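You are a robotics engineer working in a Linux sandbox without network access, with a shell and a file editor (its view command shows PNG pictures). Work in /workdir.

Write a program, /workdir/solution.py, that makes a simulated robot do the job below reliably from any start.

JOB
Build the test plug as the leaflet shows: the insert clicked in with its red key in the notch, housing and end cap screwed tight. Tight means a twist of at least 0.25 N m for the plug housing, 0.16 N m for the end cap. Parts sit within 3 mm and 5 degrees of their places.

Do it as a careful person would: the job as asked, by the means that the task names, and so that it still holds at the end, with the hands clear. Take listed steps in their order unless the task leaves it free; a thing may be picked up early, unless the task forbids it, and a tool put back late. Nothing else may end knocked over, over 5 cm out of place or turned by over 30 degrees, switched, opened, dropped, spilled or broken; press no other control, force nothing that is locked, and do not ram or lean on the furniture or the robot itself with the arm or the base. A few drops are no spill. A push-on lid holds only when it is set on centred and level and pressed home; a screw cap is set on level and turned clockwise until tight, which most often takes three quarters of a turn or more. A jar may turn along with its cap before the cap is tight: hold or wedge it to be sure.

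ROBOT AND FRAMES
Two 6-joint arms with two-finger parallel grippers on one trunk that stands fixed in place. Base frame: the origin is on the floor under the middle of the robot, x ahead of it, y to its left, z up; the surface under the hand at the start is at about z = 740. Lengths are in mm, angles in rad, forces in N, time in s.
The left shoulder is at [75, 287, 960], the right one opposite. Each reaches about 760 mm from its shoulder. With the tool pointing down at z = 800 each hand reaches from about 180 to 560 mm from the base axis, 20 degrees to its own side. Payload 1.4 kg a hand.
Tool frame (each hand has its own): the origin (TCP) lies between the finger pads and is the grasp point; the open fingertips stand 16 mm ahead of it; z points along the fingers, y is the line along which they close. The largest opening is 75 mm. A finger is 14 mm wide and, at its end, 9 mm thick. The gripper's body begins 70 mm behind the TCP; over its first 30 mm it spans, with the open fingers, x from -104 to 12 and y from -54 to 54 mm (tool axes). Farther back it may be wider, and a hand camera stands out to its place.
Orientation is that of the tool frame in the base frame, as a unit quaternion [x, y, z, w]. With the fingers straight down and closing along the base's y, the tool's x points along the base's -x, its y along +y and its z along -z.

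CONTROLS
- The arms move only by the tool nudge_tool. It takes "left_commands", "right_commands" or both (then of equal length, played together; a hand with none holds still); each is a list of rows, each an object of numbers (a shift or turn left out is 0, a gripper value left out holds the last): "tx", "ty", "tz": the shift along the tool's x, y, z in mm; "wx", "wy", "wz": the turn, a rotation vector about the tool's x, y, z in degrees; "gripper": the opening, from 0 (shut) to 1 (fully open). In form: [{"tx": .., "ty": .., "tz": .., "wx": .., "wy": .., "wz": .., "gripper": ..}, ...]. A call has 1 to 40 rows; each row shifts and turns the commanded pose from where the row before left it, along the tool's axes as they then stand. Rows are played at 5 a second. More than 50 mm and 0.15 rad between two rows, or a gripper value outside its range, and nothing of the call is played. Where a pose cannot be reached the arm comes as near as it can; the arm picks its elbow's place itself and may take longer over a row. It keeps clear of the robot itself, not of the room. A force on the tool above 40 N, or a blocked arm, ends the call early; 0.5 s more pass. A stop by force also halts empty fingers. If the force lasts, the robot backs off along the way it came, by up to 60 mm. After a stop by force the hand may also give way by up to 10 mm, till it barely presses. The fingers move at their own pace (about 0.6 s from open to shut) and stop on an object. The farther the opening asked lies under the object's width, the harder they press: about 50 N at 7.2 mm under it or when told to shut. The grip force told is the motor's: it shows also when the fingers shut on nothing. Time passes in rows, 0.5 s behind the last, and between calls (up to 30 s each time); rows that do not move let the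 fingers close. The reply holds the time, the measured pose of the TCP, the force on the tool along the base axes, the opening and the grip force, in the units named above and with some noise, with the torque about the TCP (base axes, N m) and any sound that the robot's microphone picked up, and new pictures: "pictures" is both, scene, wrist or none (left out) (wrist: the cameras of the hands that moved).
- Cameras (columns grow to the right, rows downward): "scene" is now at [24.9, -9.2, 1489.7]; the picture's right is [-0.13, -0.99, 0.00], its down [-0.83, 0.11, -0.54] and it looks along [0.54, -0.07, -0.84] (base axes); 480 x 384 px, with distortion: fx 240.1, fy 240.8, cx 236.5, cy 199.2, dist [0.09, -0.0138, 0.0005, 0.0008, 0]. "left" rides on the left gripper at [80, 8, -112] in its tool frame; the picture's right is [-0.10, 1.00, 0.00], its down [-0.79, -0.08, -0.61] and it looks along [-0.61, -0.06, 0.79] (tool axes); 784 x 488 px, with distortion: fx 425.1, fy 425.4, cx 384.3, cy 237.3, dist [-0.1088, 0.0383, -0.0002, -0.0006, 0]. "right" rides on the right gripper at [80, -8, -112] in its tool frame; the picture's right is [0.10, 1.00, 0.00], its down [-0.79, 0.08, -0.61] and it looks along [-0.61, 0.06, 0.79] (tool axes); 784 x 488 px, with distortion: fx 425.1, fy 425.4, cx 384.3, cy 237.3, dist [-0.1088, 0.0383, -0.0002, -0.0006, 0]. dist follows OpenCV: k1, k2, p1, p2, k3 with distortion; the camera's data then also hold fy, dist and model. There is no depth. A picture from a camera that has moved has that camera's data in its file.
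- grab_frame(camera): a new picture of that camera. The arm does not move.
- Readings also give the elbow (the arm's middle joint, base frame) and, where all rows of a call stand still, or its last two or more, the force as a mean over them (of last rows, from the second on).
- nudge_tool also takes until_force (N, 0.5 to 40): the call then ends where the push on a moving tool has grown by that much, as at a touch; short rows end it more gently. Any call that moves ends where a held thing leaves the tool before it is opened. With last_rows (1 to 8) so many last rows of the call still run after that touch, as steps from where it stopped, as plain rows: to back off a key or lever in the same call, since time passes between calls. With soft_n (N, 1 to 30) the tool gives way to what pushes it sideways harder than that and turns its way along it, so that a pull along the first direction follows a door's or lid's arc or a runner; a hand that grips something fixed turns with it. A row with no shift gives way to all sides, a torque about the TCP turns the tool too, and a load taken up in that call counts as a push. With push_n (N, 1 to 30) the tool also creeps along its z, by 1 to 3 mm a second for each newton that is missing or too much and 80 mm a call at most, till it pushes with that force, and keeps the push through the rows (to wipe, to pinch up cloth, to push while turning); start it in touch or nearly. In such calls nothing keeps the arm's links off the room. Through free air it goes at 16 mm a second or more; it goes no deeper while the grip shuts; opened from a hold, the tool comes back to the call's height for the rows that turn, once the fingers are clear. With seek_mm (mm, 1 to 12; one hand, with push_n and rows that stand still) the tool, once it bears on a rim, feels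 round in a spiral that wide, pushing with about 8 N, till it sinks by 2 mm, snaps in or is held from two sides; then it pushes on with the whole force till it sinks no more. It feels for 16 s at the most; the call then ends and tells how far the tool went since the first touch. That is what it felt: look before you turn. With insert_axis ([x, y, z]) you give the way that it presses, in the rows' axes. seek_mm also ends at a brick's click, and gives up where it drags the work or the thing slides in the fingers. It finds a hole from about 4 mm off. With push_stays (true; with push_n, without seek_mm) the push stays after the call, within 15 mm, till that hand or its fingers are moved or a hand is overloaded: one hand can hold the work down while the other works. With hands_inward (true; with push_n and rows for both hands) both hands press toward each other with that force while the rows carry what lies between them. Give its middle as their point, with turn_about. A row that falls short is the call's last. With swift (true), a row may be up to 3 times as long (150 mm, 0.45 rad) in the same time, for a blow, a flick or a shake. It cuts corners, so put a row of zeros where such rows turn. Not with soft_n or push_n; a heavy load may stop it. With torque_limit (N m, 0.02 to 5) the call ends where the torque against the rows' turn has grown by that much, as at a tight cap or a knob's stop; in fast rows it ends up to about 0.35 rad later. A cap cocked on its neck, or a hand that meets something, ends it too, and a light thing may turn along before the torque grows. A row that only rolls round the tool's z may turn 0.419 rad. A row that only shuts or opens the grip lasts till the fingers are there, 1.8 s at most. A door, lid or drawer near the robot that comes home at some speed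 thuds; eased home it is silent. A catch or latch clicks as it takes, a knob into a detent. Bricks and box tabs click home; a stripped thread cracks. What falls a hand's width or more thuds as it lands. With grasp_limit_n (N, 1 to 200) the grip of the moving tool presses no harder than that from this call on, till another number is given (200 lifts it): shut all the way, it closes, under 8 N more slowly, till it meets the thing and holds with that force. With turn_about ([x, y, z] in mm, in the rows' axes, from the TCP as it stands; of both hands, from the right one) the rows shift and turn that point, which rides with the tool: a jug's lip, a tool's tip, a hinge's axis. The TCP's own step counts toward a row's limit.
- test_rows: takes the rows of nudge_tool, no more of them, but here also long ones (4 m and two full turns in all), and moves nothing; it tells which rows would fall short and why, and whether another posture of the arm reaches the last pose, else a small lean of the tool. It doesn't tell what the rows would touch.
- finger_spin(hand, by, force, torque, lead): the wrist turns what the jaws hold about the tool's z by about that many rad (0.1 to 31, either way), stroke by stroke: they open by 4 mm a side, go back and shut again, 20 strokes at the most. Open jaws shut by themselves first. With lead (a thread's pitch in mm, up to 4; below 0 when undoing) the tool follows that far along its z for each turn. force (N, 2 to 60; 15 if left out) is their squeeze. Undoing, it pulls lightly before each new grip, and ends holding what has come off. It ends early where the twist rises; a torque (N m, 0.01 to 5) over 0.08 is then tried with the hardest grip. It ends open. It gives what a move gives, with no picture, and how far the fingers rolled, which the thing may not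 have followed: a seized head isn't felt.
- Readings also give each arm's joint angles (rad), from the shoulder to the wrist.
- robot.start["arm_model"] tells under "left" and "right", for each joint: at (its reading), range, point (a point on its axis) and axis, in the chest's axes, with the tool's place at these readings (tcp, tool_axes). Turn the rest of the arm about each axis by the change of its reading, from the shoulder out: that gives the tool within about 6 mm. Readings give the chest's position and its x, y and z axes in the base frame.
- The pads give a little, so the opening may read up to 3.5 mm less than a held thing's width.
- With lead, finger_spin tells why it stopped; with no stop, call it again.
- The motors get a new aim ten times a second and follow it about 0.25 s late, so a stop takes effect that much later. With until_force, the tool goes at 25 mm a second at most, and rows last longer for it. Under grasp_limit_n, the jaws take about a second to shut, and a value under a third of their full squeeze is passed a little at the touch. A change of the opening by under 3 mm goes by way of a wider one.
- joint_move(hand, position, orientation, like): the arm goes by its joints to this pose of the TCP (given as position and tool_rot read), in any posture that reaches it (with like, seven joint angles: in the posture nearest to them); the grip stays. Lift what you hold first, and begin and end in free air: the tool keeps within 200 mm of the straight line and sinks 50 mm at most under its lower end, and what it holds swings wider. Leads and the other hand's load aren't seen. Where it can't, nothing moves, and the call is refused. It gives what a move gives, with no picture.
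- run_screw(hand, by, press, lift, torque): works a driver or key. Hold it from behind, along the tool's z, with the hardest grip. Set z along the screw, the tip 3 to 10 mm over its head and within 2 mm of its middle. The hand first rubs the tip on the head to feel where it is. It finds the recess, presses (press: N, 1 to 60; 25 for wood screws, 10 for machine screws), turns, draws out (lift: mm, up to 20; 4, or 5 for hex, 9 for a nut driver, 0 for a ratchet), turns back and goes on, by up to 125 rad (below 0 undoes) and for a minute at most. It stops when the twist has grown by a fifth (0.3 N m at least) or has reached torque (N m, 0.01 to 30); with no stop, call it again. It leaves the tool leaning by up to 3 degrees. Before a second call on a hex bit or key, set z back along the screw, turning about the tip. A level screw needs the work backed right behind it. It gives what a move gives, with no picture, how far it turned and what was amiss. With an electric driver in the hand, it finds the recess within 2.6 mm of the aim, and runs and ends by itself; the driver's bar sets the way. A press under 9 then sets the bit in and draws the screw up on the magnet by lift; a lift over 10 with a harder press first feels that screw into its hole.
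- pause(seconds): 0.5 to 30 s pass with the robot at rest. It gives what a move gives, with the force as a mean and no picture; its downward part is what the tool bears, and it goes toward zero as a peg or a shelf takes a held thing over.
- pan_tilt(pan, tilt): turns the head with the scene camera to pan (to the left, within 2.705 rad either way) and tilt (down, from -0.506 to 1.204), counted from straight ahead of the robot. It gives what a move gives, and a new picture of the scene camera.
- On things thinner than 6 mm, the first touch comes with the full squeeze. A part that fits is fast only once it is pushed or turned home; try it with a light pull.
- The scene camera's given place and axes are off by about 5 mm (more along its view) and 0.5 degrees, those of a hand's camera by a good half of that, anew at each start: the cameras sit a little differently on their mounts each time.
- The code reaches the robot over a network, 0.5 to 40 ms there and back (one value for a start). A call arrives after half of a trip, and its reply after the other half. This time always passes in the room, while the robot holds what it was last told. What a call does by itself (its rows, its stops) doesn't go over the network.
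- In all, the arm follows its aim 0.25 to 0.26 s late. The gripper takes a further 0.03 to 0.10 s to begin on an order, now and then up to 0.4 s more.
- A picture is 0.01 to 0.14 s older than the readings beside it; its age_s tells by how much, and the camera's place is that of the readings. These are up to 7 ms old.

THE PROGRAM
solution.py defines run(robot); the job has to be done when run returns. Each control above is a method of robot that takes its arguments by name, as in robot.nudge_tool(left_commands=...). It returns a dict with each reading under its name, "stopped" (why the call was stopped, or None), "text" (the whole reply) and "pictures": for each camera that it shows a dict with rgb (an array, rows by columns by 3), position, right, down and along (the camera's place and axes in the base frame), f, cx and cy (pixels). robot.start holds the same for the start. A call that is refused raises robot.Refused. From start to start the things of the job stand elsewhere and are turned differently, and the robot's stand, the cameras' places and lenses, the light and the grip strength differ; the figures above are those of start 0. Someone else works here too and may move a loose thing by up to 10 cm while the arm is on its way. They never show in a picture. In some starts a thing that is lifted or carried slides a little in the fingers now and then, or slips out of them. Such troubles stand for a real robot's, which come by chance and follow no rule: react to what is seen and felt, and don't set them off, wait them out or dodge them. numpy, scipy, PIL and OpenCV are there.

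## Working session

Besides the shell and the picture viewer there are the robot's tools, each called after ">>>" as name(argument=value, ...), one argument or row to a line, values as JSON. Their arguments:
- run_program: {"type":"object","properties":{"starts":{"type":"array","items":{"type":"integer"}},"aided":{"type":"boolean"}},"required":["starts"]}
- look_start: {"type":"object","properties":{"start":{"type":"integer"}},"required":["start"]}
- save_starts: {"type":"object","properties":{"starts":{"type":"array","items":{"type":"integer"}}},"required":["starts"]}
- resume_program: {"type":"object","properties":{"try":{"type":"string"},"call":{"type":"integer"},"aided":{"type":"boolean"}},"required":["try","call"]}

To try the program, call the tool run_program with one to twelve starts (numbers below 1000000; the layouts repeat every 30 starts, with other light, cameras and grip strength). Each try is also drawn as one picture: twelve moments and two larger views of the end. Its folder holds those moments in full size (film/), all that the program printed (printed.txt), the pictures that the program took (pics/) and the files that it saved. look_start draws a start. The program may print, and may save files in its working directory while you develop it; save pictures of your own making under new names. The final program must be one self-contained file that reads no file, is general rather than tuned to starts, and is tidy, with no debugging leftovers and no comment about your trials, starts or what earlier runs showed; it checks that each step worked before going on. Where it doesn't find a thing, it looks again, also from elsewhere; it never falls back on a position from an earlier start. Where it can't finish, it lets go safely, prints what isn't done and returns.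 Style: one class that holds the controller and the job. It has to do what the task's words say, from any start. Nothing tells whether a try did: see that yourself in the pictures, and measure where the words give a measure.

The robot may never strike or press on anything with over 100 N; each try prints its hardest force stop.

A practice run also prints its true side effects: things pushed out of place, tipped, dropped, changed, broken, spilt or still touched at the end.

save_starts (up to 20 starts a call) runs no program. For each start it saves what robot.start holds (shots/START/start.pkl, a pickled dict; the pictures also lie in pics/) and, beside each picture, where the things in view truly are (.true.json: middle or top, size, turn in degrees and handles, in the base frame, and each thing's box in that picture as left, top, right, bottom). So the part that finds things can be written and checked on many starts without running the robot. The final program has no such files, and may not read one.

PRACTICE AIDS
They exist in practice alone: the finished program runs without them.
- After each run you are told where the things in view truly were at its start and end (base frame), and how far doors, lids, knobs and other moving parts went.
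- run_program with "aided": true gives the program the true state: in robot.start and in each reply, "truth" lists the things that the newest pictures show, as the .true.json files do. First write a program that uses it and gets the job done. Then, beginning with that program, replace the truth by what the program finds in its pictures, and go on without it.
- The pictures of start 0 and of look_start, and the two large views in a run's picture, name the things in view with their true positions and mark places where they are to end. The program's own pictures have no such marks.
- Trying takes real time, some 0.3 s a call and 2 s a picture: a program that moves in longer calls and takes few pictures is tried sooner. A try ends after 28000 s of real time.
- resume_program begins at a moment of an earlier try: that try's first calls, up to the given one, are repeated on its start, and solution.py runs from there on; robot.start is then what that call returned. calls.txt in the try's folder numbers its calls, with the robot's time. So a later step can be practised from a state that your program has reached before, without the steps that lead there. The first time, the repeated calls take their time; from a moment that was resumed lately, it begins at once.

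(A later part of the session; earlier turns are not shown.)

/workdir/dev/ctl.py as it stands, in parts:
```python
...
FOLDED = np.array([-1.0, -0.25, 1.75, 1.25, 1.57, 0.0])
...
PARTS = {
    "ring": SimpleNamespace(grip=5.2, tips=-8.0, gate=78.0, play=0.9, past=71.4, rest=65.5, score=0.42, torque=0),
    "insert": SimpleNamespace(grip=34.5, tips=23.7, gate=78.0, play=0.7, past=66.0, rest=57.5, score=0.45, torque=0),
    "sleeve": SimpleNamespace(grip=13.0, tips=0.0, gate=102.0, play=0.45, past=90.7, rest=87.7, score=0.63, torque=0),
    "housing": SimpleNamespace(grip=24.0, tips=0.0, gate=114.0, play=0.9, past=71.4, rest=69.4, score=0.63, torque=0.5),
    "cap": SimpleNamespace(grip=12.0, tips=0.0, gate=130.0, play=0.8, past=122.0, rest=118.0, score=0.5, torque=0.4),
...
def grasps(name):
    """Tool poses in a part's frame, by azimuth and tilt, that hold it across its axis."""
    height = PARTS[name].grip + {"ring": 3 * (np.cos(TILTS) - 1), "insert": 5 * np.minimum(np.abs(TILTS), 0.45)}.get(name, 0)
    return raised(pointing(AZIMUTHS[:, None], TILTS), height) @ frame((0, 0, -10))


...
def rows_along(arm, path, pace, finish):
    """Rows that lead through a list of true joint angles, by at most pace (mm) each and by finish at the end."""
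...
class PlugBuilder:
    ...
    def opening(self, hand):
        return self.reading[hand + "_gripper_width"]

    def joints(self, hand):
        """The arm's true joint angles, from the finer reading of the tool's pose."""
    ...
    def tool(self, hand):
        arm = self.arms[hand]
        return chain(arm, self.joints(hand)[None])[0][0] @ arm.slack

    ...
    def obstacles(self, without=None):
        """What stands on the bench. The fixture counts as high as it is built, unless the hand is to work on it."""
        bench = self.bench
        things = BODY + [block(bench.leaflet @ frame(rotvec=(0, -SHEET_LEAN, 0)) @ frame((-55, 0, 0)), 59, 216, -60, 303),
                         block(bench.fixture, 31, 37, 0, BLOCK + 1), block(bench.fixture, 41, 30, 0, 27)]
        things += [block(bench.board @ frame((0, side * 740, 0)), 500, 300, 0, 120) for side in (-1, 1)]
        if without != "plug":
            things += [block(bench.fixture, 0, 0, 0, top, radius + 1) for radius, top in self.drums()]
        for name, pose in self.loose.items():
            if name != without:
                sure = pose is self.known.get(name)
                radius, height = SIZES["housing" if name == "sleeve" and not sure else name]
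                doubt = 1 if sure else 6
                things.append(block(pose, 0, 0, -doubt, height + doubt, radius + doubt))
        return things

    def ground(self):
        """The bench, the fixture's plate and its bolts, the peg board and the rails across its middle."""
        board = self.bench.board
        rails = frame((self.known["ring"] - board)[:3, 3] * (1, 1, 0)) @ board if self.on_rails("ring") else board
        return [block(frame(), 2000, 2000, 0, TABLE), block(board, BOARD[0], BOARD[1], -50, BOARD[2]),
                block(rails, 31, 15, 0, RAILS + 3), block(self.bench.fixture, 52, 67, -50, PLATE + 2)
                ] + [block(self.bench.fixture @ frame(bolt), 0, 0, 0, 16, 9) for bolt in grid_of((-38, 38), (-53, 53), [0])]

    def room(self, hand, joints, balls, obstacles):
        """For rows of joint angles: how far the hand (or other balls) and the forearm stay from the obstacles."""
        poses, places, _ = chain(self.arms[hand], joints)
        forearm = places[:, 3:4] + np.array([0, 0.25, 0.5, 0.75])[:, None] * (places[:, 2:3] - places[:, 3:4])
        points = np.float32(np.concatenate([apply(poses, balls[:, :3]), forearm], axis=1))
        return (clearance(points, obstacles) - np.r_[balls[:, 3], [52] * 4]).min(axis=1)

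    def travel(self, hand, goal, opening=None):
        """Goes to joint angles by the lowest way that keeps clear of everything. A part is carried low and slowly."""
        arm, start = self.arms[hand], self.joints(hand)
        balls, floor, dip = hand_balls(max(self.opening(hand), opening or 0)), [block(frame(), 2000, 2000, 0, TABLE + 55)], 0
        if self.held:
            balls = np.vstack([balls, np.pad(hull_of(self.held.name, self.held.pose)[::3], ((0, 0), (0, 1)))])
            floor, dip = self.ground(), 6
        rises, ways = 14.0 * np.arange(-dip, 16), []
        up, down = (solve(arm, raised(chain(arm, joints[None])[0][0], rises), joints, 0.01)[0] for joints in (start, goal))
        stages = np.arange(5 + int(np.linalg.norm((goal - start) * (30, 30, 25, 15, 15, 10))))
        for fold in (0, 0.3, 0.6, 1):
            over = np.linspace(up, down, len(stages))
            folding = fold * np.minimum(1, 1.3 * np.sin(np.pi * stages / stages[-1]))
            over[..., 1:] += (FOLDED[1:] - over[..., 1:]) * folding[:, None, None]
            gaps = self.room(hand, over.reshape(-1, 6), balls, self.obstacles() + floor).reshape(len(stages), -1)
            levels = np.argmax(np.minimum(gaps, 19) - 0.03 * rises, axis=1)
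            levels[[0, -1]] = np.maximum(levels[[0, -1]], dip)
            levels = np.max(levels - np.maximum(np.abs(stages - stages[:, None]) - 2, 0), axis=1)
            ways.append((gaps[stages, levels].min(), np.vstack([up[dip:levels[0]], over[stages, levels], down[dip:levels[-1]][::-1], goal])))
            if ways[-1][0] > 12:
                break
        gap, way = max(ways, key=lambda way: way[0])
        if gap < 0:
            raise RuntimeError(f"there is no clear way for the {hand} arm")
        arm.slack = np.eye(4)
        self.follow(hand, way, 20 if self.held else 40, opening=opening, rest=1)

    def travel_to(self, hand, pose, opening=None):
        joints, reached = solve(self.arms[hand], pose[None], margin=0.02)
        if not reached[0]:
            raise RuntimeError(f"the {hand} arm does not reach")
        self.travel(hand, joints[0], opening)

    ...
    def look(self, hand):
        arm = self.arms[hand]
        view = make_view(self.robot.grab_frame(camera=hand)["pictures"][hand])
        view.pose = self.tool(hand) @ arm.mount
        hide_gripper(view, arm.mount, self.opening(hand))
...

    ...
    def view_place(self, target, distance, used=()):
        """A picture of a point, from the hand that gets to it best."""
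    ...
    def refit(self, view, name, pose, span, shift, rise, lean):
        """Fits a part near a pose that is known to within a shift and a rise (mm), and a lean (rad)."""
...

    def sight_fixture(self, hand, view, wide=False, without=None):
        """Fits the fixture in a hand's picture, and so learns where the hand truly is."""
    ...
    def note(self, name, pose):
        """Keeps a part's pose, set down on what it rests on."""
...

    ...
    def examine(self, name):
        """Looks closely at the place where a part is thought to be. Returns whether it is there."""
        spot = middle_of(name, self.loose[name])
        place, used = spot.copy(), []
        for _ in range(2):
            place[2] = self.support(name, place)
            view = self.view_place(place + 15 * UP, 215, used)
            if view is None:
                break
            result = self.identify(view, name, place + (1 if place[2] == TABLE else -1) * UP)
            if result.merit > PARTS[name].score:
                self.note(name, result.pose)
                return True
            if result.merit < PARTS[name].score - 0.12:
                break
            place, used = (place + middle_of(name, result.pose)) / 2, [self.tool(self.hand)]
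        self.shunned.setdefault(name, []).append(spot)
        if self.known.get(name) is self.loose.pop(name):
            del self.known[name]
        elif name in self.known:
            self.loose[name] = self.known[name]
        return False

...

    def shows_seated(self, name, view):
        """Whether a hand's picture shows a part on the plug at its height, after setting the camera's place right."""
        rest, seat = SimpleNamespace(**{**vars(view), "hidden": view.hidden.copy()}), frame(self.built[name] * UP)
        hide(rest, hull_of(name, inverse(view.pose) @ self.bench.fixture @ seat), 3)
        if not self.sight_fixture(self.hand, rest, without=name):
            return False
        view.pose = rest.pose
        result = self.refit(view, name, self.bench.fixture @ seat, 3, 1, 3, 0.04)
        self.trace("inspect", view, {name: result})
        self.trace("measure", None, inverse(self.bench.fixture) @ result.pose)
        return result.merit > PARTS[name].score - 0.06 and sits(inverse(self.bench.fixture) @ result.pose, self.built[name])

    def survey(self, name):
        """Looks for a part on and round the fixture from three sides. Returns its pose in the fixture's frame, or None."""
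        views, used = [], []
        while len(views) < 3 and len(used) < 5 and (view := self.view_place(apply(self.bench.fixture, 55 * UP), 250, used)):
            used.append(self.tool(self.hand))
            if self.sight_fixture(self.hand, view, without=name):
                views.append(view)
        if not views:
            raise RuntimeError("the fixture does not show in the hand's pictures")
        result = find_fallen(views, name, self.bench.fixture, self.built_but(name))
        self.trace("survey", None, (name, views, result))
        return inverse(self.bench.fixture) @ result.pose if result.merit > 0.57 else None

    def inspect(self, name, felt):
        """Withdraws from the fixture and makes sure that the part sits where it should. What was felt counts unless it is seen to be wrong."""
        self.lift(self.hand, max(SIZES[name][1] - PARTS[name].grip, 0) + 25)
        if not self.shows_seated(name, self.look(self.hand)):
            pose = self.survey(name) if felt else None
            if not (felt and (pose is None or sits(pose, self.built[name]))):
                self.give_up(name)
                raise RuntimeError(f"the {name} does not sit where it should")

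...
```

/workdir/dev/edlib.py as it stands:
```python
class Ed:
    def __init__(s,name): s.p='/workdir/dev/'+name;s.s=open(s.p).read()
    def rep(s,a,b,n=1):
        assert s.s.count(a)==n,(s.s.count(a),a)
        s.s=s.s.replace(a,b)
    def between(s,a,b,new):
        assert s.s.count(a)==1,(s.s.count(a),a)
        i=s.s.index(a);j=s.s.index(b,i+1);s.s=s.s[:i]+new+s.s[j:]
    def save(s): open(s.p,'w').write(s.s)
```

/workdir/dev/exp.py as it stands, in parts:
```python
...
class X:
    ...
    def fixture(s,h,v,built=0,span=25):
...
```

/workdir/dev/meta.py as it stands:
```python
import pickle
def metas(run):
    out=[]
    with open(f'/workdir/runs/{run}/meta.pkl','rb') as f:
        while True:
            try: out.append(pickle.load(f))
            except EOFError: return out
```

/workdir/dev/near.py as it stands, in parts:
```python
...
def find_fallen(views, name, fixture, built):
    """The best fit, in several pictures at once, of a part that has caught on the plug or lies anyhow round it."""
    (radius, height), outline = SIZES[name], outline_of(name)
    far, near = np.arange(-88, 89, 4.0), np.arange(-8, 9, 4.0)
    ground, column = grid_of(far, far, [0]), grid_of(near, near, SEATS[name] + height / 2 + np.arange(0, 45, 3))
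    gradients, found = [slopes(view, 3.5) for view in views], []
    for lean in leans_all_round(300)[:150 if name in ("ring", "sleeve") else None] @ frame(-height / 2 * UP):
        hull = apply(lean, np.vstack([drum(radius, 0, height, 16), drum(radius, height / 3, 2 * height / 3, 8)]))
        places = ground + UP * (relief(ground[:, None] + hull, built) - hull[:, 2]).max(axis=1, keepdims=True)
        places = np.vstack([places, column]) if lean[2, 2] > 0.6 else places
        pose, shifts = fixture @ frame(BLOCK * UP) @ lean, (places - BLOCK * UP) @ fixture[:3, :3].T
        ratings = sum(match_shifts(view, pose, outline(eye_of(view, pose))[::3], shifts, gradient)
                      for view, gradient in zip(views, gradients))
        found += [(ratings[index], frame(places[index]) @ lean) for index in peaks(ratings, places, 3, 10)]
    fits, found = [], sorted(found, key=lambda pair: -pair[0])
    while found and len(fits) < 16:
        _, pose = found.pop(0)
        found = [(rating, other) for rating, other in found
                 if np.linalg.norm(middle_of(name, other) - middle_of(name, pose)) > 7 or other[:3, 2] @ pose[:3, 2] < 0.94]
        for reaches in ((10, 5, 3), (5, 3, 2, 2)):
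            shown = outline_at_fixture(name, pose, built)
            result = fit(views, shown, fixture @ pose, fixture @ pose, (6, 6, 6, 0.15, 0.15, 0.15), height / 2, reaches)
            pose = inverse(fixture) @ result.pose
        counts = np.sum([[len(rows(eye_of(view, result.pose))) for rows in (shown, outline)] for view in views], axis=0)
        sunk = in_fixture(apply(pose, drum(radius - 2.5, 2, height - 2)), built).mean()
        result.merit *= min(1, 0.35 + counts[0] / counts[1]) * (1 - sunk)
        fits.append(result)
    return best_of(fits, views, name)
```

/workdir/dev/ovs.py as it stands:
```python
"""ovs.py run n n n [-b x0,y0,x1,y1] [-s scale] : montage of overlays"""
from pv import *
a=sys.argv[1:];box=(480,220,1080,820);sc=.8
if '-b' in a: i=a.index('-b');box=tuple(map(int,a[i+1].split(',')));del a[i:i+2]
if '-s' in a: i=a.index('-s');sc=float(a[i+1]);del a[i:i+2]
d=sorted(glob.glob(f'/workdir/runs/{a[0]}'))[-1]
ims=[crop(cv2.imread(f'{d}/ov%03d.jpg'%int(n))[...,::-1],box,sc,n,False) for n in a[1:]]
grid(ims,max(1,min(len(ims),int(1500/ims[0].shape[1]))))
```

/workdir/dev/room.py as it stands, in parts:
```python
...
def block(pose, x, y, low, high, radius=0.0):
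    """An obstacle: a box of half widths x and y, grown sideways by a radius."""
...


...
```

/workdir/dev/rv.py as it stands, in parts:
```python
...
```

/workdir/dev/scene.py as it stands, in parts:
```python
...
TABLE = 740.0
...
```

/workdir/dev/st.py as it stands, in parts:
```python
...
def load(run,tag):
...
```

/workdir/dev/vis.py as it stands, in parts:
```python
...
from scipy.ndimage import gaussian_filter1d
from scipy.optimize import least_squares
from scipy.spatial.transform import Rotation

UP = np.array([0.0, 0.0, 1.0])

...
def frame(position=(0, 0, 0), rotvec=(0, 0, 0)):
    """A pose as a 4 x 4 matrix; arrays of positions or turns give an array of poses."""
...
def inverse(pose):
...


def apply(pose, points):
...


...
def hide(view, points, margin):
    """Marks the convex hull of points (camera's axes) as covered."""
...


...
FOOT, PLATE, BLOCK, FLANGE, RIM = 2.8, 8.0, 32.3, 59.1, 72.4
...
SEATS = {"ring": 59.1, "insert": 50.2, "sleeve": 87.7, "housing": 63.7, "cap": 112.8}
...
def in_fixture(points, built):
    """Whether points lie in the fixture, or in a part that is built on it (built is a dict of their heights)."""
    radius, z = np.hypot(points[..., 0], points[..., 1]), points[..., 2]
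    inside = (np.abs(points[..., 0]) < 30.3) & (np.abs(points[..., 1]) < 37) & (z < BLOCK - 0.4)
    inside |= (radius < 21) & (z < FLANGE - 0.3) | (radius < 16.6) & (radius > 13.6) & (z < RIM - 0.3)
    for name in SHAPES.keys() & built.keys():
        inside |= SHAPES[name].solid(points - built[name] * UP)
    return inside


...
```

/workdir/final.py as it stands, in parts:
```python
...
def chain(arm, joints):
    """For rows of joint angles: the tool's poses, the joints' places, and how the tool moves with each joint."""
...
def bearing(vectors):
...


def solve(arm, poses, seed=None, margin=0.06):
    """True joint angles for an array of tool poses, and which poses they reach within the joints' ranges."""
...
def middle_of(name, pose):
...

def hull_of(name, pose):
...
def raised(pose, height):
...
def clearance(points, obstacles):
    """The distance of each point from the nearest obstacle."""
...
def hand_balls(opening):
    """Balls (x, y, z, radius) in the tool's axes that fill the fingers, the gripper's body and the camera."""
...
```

```bash
cd /workdir; grep -B6 "too far" runs/052_start14[06]/out.txt | cut -d/ -f3- | cut -c1-170; grep -B3 -A5 "housing does not sit" runs/052_start128/out.txt runs/052_start146/out.txt | cut -d/ -f3- | cut -c1-170; sed -n '/^== housing call 112/,/^130 /p' runs/052_start143/out.txt | cut -c1-250 | head -14; sed -n '113,120p' runs/052_start143/calls.txt | tr '\n' ';'
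```

```text
out.txt-16 examine l r 0.77/1.00 [497.1  -7.7 755. ] [-0.3  0. ] 
out.txt-16 plan ring 1.9 left az 315 tilt 15 
out.txt-18 pick ring l r 0.71/1.00 [496.6  -8.5 755.7] [0.  0.3] 
out.txt-20 pick ring l r 0.70/1.00 [496.   -9.6 755.1] [0.2 0.4] 
out.txt-22 pick ring l r 0.69/1.00 [495.3 -10.8 755.1] [0.1 0.5] 
out.txt-30    at [-1.   0.6 97.7] [-0.3 -2.2]   h0.84/0.81 f0.85/0.63 G [ 0.3 -0.1 10.3]
out.txt:30 ERROR the fingers reach too far down the ring
--
out.txt-16 plan ring 0.6 right az 135 tilt 0 
out.txt-23 plan ring 0.5 right az 135 tilt 0 
out.txt-25 pick ring r r 0.67/1.00 [ 522.9 -109.1  753.4] [ 0.4 -0. ]  f0.77/1.00 f0.82/0.96 f0.84/1.00
out.txt-27 pick ring r r 0.69/1.00 [ 522.2 -107.8  753.4] [0.1 0.1] 
out.txt-29 pick ring r r 0.64/1.00 [ 522.5 -108.9  752.8] [-0.1 -0. ] 
out.txt-34    at [ -1.1  -1.5 101. ] [-0.4 -5.8]   h0.85/0.80 f0.81/0.73 G [-0.1  0.2  7.8]
out.txt:34 ERROR the fingers reach too far down the ring
out.txt-147    at [ -0.3   0.6 115.3] [0.  0.1]   h0.81/0.81 f0.68/0.56 G [ 8.8 -0.1 31.4]
out.txt-149    at [ 0.5 -0.6 73.3] [-0.   0.8]   h0.82/0.81 f0.74/0.43 G [ 9.  -0.1 31.2]
out.txt-151    at [-0.   0.4 70.1] [-0.1 -0.5]   h0.80/0.81 f0.73/0.42 G [ 9.4  0.1 31.1]
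out.txt:155 ERROR the housing does not sit where it should
out.txt-== housing call 157 t 425 setbacks 1
out.txt-164 survey housing m 0.71 s 0.71/1.00 rel [-0.1  0.2 69.4] mid [421.5  79.8 843. ] tilt 0 TRUE ([424.0, 71.0, 843.0], 0)  f0.81/0.20 f0.53/1.00 f0.60/1.00 f0.53/1
out.txt-== screw call 164 t 452
out.txt-164 stroke left (np.int64(0), np.int64(20), np.int64(0)) 16
out.txt-169 turned 224.06 224.06 [-0.25, -0.33, 0.12]
--
out.txt-172    at [ -0.8  -0.4 118.9] [0.5 0. ]   h0.78/0.82 f0.68/0.48 G [12.9 -0.1 29.8]
out.txt-174    at [ -0.3  -0.1 113.3] [ 0.7 -0.2]   h0.77/0.82 f0.61/0.49 G [12.8 -0.  29.8]
out.txt-176    at [-0.4 -0.3 69.7] [-0.3 -0.1]   h0.79/0.83 f0.82/0.35 G [12.9  0.1 29.7]
out.txt:180 ERROR the housing does not sit where it should
out.txt-== housing call 182 t 472 setbacks 1
out.txt-189 survey housing m 0.81 s 0.81/1.00 rel [-0.3 -0.  70.2] mid [425.3  -6.2 843.6] tilt 0 TRUE ([424.0, 0.0, 843.0], 0)  f0.94/0.05 f0.54/1.00 f0.56/1.00 f0.52/1.
out.txt-== screw call 189 t 497
out.txt-189 stroke right (np.int64(1), np.int64(1), np.int64(0)) 16
out.txt-194 turned 224.74 224.74 [-0.26, 0.21, 0.05]
== housing call 112 t 274 setbacks 0
116 examine r h 0.75/1.00 [ 553.6 -385.4  739.6] [0.5 0.7] 
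116 plan housing 1.4 right az 255 tilt -10 
   ! 117 ['stopped in row 28 (right hand): the arm was blocked (hand on something outside); the commanded pose is now the measured one']
117 ERROR the right arm was stopped: stopped in row 28 (right hand): the arm was blocked (hand on something outside); the commanded pose is now the measured one
== housing call 119 t 298 setbacks 1
123 examine r h 0.78/1.00 [ 552.9 -385.   740. ] [0.4 0.9] 
123 plan housing 2.2 right az 255 tilt -10 
125 pick housing r h 0.77/1.00 [ 552.3 -385.2  740. ] [0.2 0.6] 
127 pick housing r h 0.75/1.00 [ 552.7 -385.1  740.3] [0.2 0.7] 
129 pick housing r h 0.74/1.00 [ 552.8 -385.1  740.5] [0.1 0.7] 
134    at [ -2.9   1.8 129.3] [ 1.3 -1.2]   h0.70/0.79 f0.86/0.53 G [-4.9 -0.1 32.7]
136    at [  1.8  -1.  117.5] [0.8 0.3]   h0.71/0.79 f0.86/0.46 G [-4.8 -0.  32.8]
138    at [  0.4   0.7 115.1] [ 0.1 -0.2]   h0.70/0.79 f0.88/0.46 G [-4.8 -0.  32.8]
113 281.7 s nudge_tool;114 281.7 s grab_frame;115 287.7 s nudge_tool;116 287.8 s grab_frame;117 296.5 s nudge_tool;118 297.6 s nudge_tool;119 298.4 s nudge_tool;120 303.7 s nudge_tool;
```

```bash
cd /workdir; grep -h " at .* G " runs/052_*/out.txt | awk '{print}' >/dev/null; for d in runs/052_*; do sed -n '/^== ring/,/^== insert/p' $d/out.txt | grep " at .*G \[" | head -1 | cut -c1-120; done; cat dev/st.py; python3 - <<'E'
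import sys;sys.path.insert(0,'dev')
from rv import *
import pickle
n,d=pickle.load(open('runs/052_start143/state_housing.pkl','rb'));B=d['bench']
print('leaflet',B.leaflet[:3,3],np.degrees(bearing(B.leaflet[:3,0])),'fixture',B.fixture[:3,3],'board',B.board[:3,3])
for m in metas('052_start143'):
    if 'leaflet' in m['truth']: print(m['n'],m['truth']['leaflet']);break
for m in metas('052_start143'):
    if 112<m['n']<130: T=m['cam']@inverse(m['mount']);print(m['n'],T[:3,3],T[:3,2],T[:3,0],apply(inverse(B.leaflet),T[:3,3]))
E
rm -f view/a.png; python3 dev/ovs.py 052_start143 116 125 -b 0,0,1568,976 -s 0.45
```

```text
28    at [-2.2  0.4 93.6] [ 1.4 -7.4]   h0.84/0.84 f0.86/0.52 G [ 0.6  0.2 12.1]
30    at [-1.   0.6 97.7] [-0.3 -2.2]   h0.84/0.81 f0.85/0.63 G [ 0.3 -0.1 10.3]
34    at [-0.7 -3.3 94.7] [-1.5  7.5]   h0.82/0.82 f0.86/0.65 G [-0.1 -0.4 13.1]
30    at [-2.3  2.1 95.1] [0.8 0.8]   h0.89/0.85 f0.89/0.70 G [ 1.4 -0.  14.7]
38    at [-0.4 -0.4 95.1] [1.2 0.9]   h0.87/0.88 f0.87/0.62 G [ 0.2  0.2 14.4]
26    at [-3.9  0.1 97.3] [1.9 1.6]   h0.82/0.85 f0.87/0.46 G [ 0.8 -0.1 11.2]
34    at [ -1.1  -1.5 101. ] [-0.4 -5.8]   h0.85/0.80 f0.81/0.73 G [-0.1  0.2  7.8]
34    at [-2.  -0.6 98.2] [2.9 2.8]   h0.84/0.85 f0.84/0.49 G [ 1.1 -0.1 11.1]
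33    at [-3.2 -0.5 94.1] [0.3 0.2]   h0.86/0.79 f0.70/0.62 G [ 2.4  0.1 11. ]
58    at [-4.6 -1.  94.2] [1.4 2.1]   h0.88/0.85 f0.80/0.72 G [ 1.1 -0.  13.6]
from full import *
from meta import metas
def load(run,tag):
    n,d=pickle.load(open(f'/workdir/runs/{run}/state_{tag}.pkl','rb'));b=PlugBuilder.__new__(PlugBuilder);vars(b).update(d);b.trace=lambda *a:print(a[0],a[2] if a[0] in('plan','stroke') else '');return b
leaflet [ 718.4 -169.6  740. ] 128.32451029652842 fixture [ 464.6 -104.5  742.8] board [ 560.5 -204.1  740. ]
6 {'name': 'leaflet', 'centre': [780.0, -249.0, 873.0], 'size': [420.0, 193.0, 265.0], 'yaw': -142.0, 'tilt': 0, 'foot_top_z': [740.0, 1005.0]}
116 [ 498.4 -386.6  813.7] [ 0.4 -0.  -0.9] [-0.9  0.  -0.4] [-33.9 307.2  73.7]
123 [ 521.4 -436.   809.2] [ 0.2  0.4 -0.9] [-0.5 -0.8 -0.4] [-86.9 319.8  69.2]
125 [ 551.  -392.2  820.4] [ 0.   0.2 -1. ] [0.2 1.  0.2] [-70.8 269.4  80.4]
127 [ 550.5 -390.5  797.5] [ 0.   0.2 -1. ] [0.3 1.  0.2] [-69.2 268.8  57.5]
129 [ 552.3 -387.4  772.8] [ 0.   0.2 -1. ] [0.3 1.  0.2] [-67.8 265.4  32.8]
```

View /workdir/view/a.png

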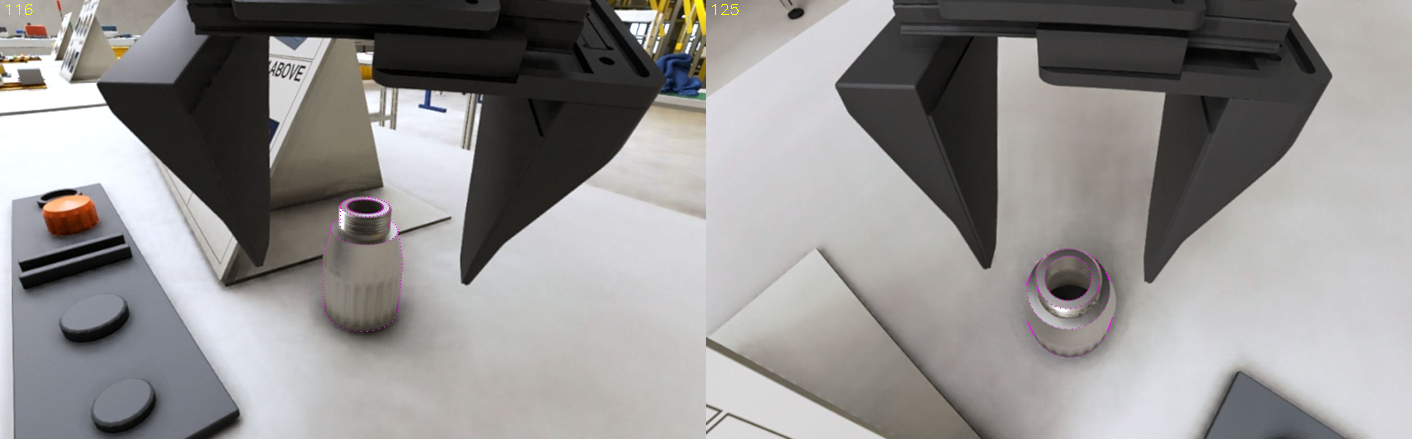

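```bash
cd /workdir; cat > dev/t143.py <<'E'
from st import *
b=load('052_start143','housing');M={m['n']:m for m in metas('052_start143')}
arm=b.arms['right'];m=M[116];T=m['cam']@inverse(m['mount']);b.known=m['known'];b.loose.update(m['known'])
j0=solve(arm,T[None])[0][0];b.joints=lambda h:j0;b.opening=lambda h:75.
P=b.known['housing'];goal=(P@grasps('housing'))[17,-2]
L=b.bench.leaflet
def follow(hand,way,pace,**k):
    rows=rows_along(arm,np.vstack([j0,way]),pace,4.);X=chain(arm,j0[None])[0][0];B=hand_balls(75)
    for i,r in enumerate(rows):
        X=X@frame([r[k] for k in('tx','ty','tz')],np.radians([r[k] for k in('wx','wy','wz')]))
        pts=apply(X,B[:,:3]);g=[(clearance(np.float32(pts),[o])-B[:,3]) for o in b.obstacles()];k=np.argmin([x.min() for x in g])
        print(i+1,apply(inverse(L),X[:3,3]),'az %.0f'%np.degrees(bearing(-X[:3,0])),'gap %.0f obst %d ball'%(g[k].min(),k),B[g[k].argmin()],'at',apply(inverse(L),pts[g[k].argmin()]))
b.follow=follow
b.travel_to('right',raised(goal,12)@frame((0,0,-35)),58)
E
python3 dev/t143.py | tail -28; python3 - <<'E'
import sys;sys.path.insert(0,'/workdir/dev')
from st import *
b=load('052_start143','housing');L=b.bench.leaflet;print(apply(inverse(L),[780,-249,873]))
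E
```

```text
4 [-28.7 310.5 118.5] az -7 gap 55 obst 3 ball [-94.  15. -80.  14.] at [-57.9 264.9 230.5]
5 [-23.  314.1 119.5] az -14 gap 56 obst 3 ball [-94.  44. -80.  14.] at [-45.4 251.1 232.2]
6 [-14.2 321.6 150.1] az -22 gap 70 obst 3 ball [-94.  44. -80.  14.] at [-49.9 262.6 261.5]
7 [ -9.3 325.9 169. ] az -29 gap 77 obst 3 ball [-94.  44. -80.  14.] at [-57.7 272.6 278.5]
8 [-11.2 323.4 172. ] az -36 gap 71 obst 3 ball [-94.  44. -80.  14.] at [-71.5 277.4 278.8]
9 [-13.6 321.  175. ] az -43 gap 68 obst 3 ball [-94.  44. -80.  14.] at [-84.6 283.3 278.5]
10 [-14.1 320.4 192.4] az -50 gap 74 obst 3 ball [-94.  44. -80.  14.] at [-94.4 292.  291.9]
11 [-14.6 320.4 230.7] az -57 gap 92 obst 3 ball [-94.  44. -80.  14.] at [-102.7  302.   326. ]
12 [-39.4 302.3 252.3] az -62 gap 76 obst 3 ball [-5.  40.5 16.   0. ] at [-52.7 260.8 248.2]
13 [-49.8 293.1 261.5] az -68 gap 65 obst 3 ball [-5.  40.5 16.   0. ] at [-67.  252.9 258.4]
14 [-73.2 275.7 271. ] az -74 gap 41 obst 3 ball [-5.  40.5 16.   0. ] at [-94.3 237.3 270.5]
15 [-92.2 261.5 285.3] az -80 gap 25 obst 3 ball [-5.  40.5 16.   0. ] at [-117.2  225.6  288. ]
16 [-101.7  253.9  296.4] az -87 gap 29 obst 3 ball [-5.3 37.5 16.   0. ] at [-129.4  223.6  299.3]
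17 [-110.6  247.3  304. ] az -93 gap 37 obst 3 ball [ 5.2 37.5 16.   0. ] at [-133.7  213.5  308.4]
18 [-121.1  240.4  295.9] az -99 gap 32 obst 3 ball [ 5.2 37.5 16.   0. ] at [-147.9  209.6  300.7]
19 [-126.5  236.8  266.4] az -101 gap 7 obst 3 ball [ 5.2 37.5 16.   0. ] at [-154.4  206.7  269.2]
20 [-121.8  239.4  231.6] az -102 gap -9 obst 3 ball [ 6.  40.5 16.   0. ] at [-151.4  206.9  231.6]
21 [-106.4  248.7  206.6] az -103 gap -1 obst 3 ball [ 13.   55.5 -52.    5. ] at [-137.6  220.3  271.2]
22 [-102.3  251.1  184.6] az -103 gap -0 obst 3 ball [ 13.   55.5 -52.    5. ] at [-136.4  220.6  246.7]
23 [-83.5 262.6 168. ] az -104 gap 8 obst 3 ball [ 13.   55.5 -52.    5. ] at [-122.9  228.7  225. ]
24 [-71.2 270.1 150. ] az -105 gap 13 obst 3 ball [ 13.   55.5 -52.    5. ] at [-113.6  234.2  203.6]
25 [-71.4 269.8 131.4] az -105 gap 13 obst 3 ball [ 13.   55.5 -52.    5. ] at [-113.8  233.9  185. ]
26 [-71.5 269.6 117.1] az -105 gap 13 obst 3 ball [ 13.   55.5 -52.    5. ] at [-113.9  233.7  170.7]
27 [-71.5 269.4 106.1] az -105 gap 13 obst 3 ball [ 13.   55.5 -52.    5. ] at [-113.9  233.5  159.7]
28 [-71.6 269.3  97.7] az -105 gap 12 obst 3 ball [ 13.   55.5 -52.    5. ] at [-114.   233.4  151.2]
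29 [-71.6 269.2  91.2] az -105 gap 12 obst 3 ball [ 13.   55.5 -52.    5. ] at [-114.   233.3  144.7]
30 [-71.7 269.1  86.2] az -105 gap 12 obst 3 ball [ 13.   55.5 -52.    5. ] at [-114.1  233.2  139.7]
31 [-71.6 269.1  82.3] az -105 gap 12 obst 3 ball [ 13.   55.5 -52.    5. ] at [-114.1  233.2  135.8]
[-100.5    1.   133. ]
```

```bash
cd /workdir; cp dev/ctl.py dev/ctl_v5.py; grep -h "examine . i" runs/04[45]*/out.txt runs/05[02]*/out.txt | awk '{print substr($5,1,4)}' | sort | uniq -c | tr '\n' ' '; echo; grep -h "examine . i" runs/04[45]*/out.txt runs/052*/out.txt | awk 'substr($5,1,4)+0<0.62 && substr($5,1,4)+0>0.42' | cut -c1-90 | head -30
cat > dev/e7.py <<'E'
from edlib import Ed
v=Ed('vis.py')
v.rep("from scipy.optimize import least_squares\n","from scipy.optimize import least_squares\nfrom scipy.sparse import csr_matrix\nfrom scipy.sparse.csgraph import dijkstra\n")
v.rep('''    inside |= (radius < 21) & (z < FLANGE - 0.3) | (radius < 16.6) & (radius > 13.6) & (z < RIM - 0.3)
''','''    inside |= (radius < 21) & (z < FLANGE - 0.3) | (radius < 16.6) & (z < RIM - 0.3)
    inside &= (radius > 13.6) | (z < SEATS["insert"])
''')
v.save()
r=Ed('room.py')
r.s+='''

def cheapest_way(cost, level):
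    """The flat indices of the cheapest way through a grid of stages and levels, which begins and ends at a level."""
    index = np.arange(cost.size).reshape(cost.shape)
    moves = [(index[:, :-1], index[:, 1:]), (index[:, 1:], index[:, :-1]), (index[:-1], index[1:]),
             (index[:-1, :-1], index[1:, 1:]), (index[:-1, 1:], index[1:, :-1])]
    starts, ends = (np.concatenate([part.ravel() for part in side]) for side in zip(*moves))
    graph = csr_matrix((cost.ravel()[ends], (starts, ends)), shape=(cost.size, cost.size))
    before, way = dijkstra(graph, indices=index[0, level], return_predecessors=True)[1], [index[-1, level]]
    while before[way[0]] >= 0:
        way.insert(0, before[way[0]])
    return way
'''
r.save()
n=Ed('near.py')
n.rep('''    fits, found = [], sorted(found, key=lambda pair: -pair[0])
    while found and len(fits) < 16:
        _, pose = found.pop(0)
        found = [(rating, other) for rating, other in found
''','''    fits, poses = [], [frame((SEATS[name] + rise) * UP) for rise in (0, 8)] + [pose for _, pose in sorted(found, key=lambda pair: -pair[0])]
    while poses and len(fits) < 18:
        pose = poses.pop(0)
        poses = [other for other in poses
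''')
n.save()
c=Ed('ctl.py')
c.rep("tips=-8.0","tips=-10.5")
c.rep('''                         block(bench.fixture, 31, 37''','''                         block(bench.leaflet @ frame((-130, 0, 0)), 65, 216, 0, 100),
                         block(bench.fixture, 31, 37''')
c.between('''        balls, floor, dip = hand_balls(''','''        if gap < 0:
            raise RuntimeError(f"there is no clear way''','''        balls, floor, dip = hand_balls(max(self.opening(hand), opening or 0)), [block(frame(), 2000, 2000, 0, TABLE + 45)], 0
        if self.held:
            balls = np.vstack([balls, np.pad(hull_of(self.held.name, self.held.pose)[::3], ((0, 0), (0, 1)))])
            floor, dip = self.ground(), 6
        rises, ways = 14.0 * np.arange(-dip, 16), []
        up, down = (solve(arm, raised(chain(arm, joints[None])[0][0], rises), joints, 0.01)[0] for joints in (start, goal))
        up[dip], down[dip] = start, goal
        stages = np.linspace(0, 1, 5 + int(np.linalg.norm((goal - start) * (30, 30, 25, 15, 15, 10))))
        for fold in (0, 0.3, 0.6, 1):
            grid = np.linspace(up, down, len(stages))
            grid[..., 1:] += (FOLDED[1:] - grid[..., 1:]) * fold * np.minimum(1, 1.3 * np.sin(np.pi * stages))[:, None, None]
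            gaps, heights = (self.room(hand, grid.reshape(-1, 6), balls, some).reshape(len(stages), -1) for some in (self.obstacles(), floor))
            cost = 1 + np.maximum(heights, 0) / (30 if self.held else 300) + (np.maximum(30 - np.minimum(gaps, heights + 5), 0) / 4) ** 2
            way = cheapest_way(cost, dip)
            ways.append((gaps.ravel()[way].min() - min(gaps[0, dip] - 15, gaps[-1, dip] - 15, 0), grid.reshape(-1, 6)[way]))
            if ways[-1][0] > 12:
                break
        gap, way = max(ways, key=lambda way: way[0])
''')
c.rep('''        if gap < 0:
            raise RuntimeError(f"there is no clear way''','''        if gap < 3:
            raise RuntimeError(f"there is no clear way''')
c.rep('''            if result.merit > PARTS[name].score:
                self.note(name, result.pose)''','''            if (np.abs(apply(inverse(self.bench.fixture), middle_of(name, result.pose))[:2]) < (55, 70)).all():
                break
            if result.merit > PARTS[name].score:
                self.note(name, result.pose)''')
c.between('''    def shows_seated(self''','''        result = self.refit(view, name, self.bench.fixture @ seat''','''    def align(self, view, name):
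        """Sets a picture's camera right by the fixture, leaving out where a part may be on the plug. Returns whether it did."""
        rest, seat = SimpleNamespace(**{**vars(view), "hidden": view.hidden.copy()}), frame((SEATS[name] + 3) * UP)
        hide(rest, hull_of(name, inverse(view.pose) @ self.bench.fixture @ seat), 8)
        shown = self.sight_fixture(self.hand, rest, without=name)
        view.pose = rest.pose
        return shown

    def shows_seated(self, name, view):
        """Whether a hand's picture shows a part on the plug at its height."""
        if not (view and self.align(view, name)):
            return False
''')
c.rep("self.refit(view, name, self.bench.fixture @ seat, 3,","self.refit(view, name, self.bench.fixture @ frame(self.built[name] * UP), 3,")
c.rep('''and (view := self.view_place(apply(self.bench.fixture, 55 * UP), 250, used)):
            used.append(self.tool(self.hand))
            if self.sight_fixture(self.hand, view, without=name):''','''and (view := self.view_plug(used)):
            used.append(self.tool(self.hand))
            if self.align(view, name):''')
c.rep('''    def align(self, view, name):''','''    def view_plug(self, used):
        return self.view_place(apply(self.bench.fixture, 55 * UP), 250, used)

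    def align(self, view, name):''')
c.rep('''        if not self.shows_seated(name, self.look(self.hand)):
            pose = self.survey(name) if felt''','''        if not (self.shows_seated(name, self.look(self.hand)) or self.shows_seated(name, self.view_plug([self.tool(self.hand)]))):
            pose = self.survey(name) if felt''')
c.save()
E
python3 dev/e7.py; python3 dev/t143.py | tail -22 | cut -c1-60
```

```text
      1 0.15       1 0.29       1 0.30       3 0.34       6 0.35       8 0.36       1 0.37       6 0.38       8 0.39       5 0.40       7 0.41       8 0.42       4 0.43       7 0.44       4 0.45       2 0.46       4 0.47       2 0.48       1 0.50       2 0.51       3 0.52       1 0.53       1 0.54       1 0.55       2 0.57       1 0.59       2 0.62       1 0.64       1 0.65       2 0.66       1 0.67       3 0.68       1 0.70       2 0.71       4 0.72       3 0.73       4 0.75       3 0.76       3 0.77       1 0.78       1 0.79       1 0.80       4 0.83       5 0.84       1 0.85       1 0.86 
42 examine r i 0.57/1.00 [ 312.  -140.6  751.8] [-37.2  43.6] 
109 examine l i 0.50/1.00 [434.8 119.1 754.4] [ 40.7 -40.2] 
111 examine l i 0.47/1.00 [411.1 141.4 750. ] [ 40.  -40.6] 
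123 examine l i 0.54/0.97 [413.3 141.8 755.8] [ 40.  -40.9] 
129 examine l i 0.51/1.00 [412.2 141.3 753.7] [ 40.3 -40.7] 
131 examine l i 0.45/1.00 [430.8 124.8 751.6] [ 11.  -15.5] 
177 examine l i 0.57/1.00 [454.   69.1 747.4] [-16.9   9.1] 
209 examine l i 0.52/1.00 [350.6  80.4 754.4] [ 41.8 -39. ] 
223 examine l i 0.45/1.00 [450.7  95.3 745.7] [-16.3  -8.9] 
225 examine l i 0.44/1.00 [495.9  93.7 752.9] [-42.6  38.2] 
233 examine l i 0.55/1.00 [463.8 121.  742.5] [ 42.2 -38.8] 
237 examine l i 0.44/1.00 [389.1  37.7 753.6] [ 41.8 -38.9] 
240 examine r i 0.43/1.00 [375.1  55.6 741.2] [9.6 1.1] 
264 examine r i 0.46/0.68 [408.2  29.8 746.1] [ -1.9 -15.4] 
279 examine l i 0.44/1.00 [377.1  90.2 742.3] [-11.   -6.4] 
285 examine l i 0.46/1.00 [425.8 159.8 754.2] [ 41.2 -39.7] 
287 examine l i 0.51/1.00 [435.5 145.  754. ] [ 42.6 -38.3] 
299 examine l i 0.43/1.00 [457.2 131.3 753.7] [-41.9  39.1] 
313 examine l i 0.48/1.00 [385.9  48.8 753.6] [ 42.  -38.9] 
323 examine l i 0.44/1.00 [410.6 127.4 754.2] [38.7 42.3] 
325 examine l i 0.52/1.00 [424.4 161.8 754. ] [ 41.9 -39. ] 
363 examine l i 0.53/0.97 [442.  156.3 750.8] [-38.9 -42. ] 
369 examine l i 0.48/1.00 [440.2 156.5 749.9] [-39.1 -41.8] 
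371 examine l i 0.44/1.00 [425.3 160.  755.2] [ 41.6 -39.4] 
377 examine l i 0.47/1.00 [421.9 162.3 750. ] [ 42.1 -38.5] 
386 examine r i 0.47/1.00 [408.7  30.5 740.9] [-20.    2.7] 
399 examine l i 0.43/1.00 [465.3 124.8 756.7] [ 42.1 -38.8] 
411 examine l i 0.59/1.00 [450.1  88.  754.6] [-16.7   1.3] 
419 examine l i 0.43/1.00 [458.1 137.9 757.4] [ 41.1 -39.8] 
425 examine l i 0.52/1.00 [352.   81.7 753.4] [ 42.3 -38.6] 
2 [-32.8 307.8  85.3] az -2 gap 37 obst 15 ball [-5.3 37.5 1
3 [-31.  308.9  96.3] az -5 gap 43 obst 15 ball [-5.3 37.5 1
4 [-26.3 311.6 106.8] az -11 gap 52 obst 15 ball [-5.3 37.5 
5 [-18.3 318.  136.5] az -19 gap 64 obst 3 ball [-94.  44. -
6 [ -9.2 326.3 166.3] az -26 gap 79 obst 3 ball [-94.  44. -
7 [-10.4 324.5 170.7] az -33 gap 73 obst 3 ball [-94.  44. -
8 [-12.6 322.  173.7] az -40 gap 69 obst 3 ball [-94.  44. -
9 [-15.2 319.6 176.8] az -47 gap 68 obst 3 ball [-94.  44. -
10 [-18.2 317.4 179.9] az -54 gap 70 obst 3 ball [-94.  44. 
11 [-23.9 312.3 176.5] az -61 gap 68 obst 3 ball [-5.  40.5 
12 [-32.7 303.3 163.2] az -68 gap 53 obst 3 ball [-5.  40.5 
13 [-41.1 295.  150.7] az -75 gap 40 obst 3 ball [ 6.  40.5 
14 [-48.  288.2 154.4] az -82 gap 33 obst 3 ball [ 6.  40.5 
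15 [-54.  282.9 157.4] az -87 gap 28 obst 3 ball [  9.   49.
16 [-59.1 278.7 140.5] az -92 gap 17 obst 3 ball [ 13.   55.
17 [-62.9 275.6 124.8] az -96 gap 14 obst 3 ball [ 13.   55.
18 [-65.6 273.5 112.6] az -98 gap 13 obst 3 ball [ 13.   55.
19 [-67.7 271.9 103.1] az -100 gap 13 obst 3 ball [ 13.   55
20 [-69.2 270.9  95.7] az -102 gap 12 obst 3 ball [ 13.   55
21 [-70.2 270.1  90.1] az -103 gap 12 obst 3 ball [ 13.   55
22 [-71.  269.5  85.7] az -104 gap 12 obst 3 ball [ 13.   55
23 [-71.6 269.1  82.3] az -105 gap 12 obst 3 ball [ 13.   55
```

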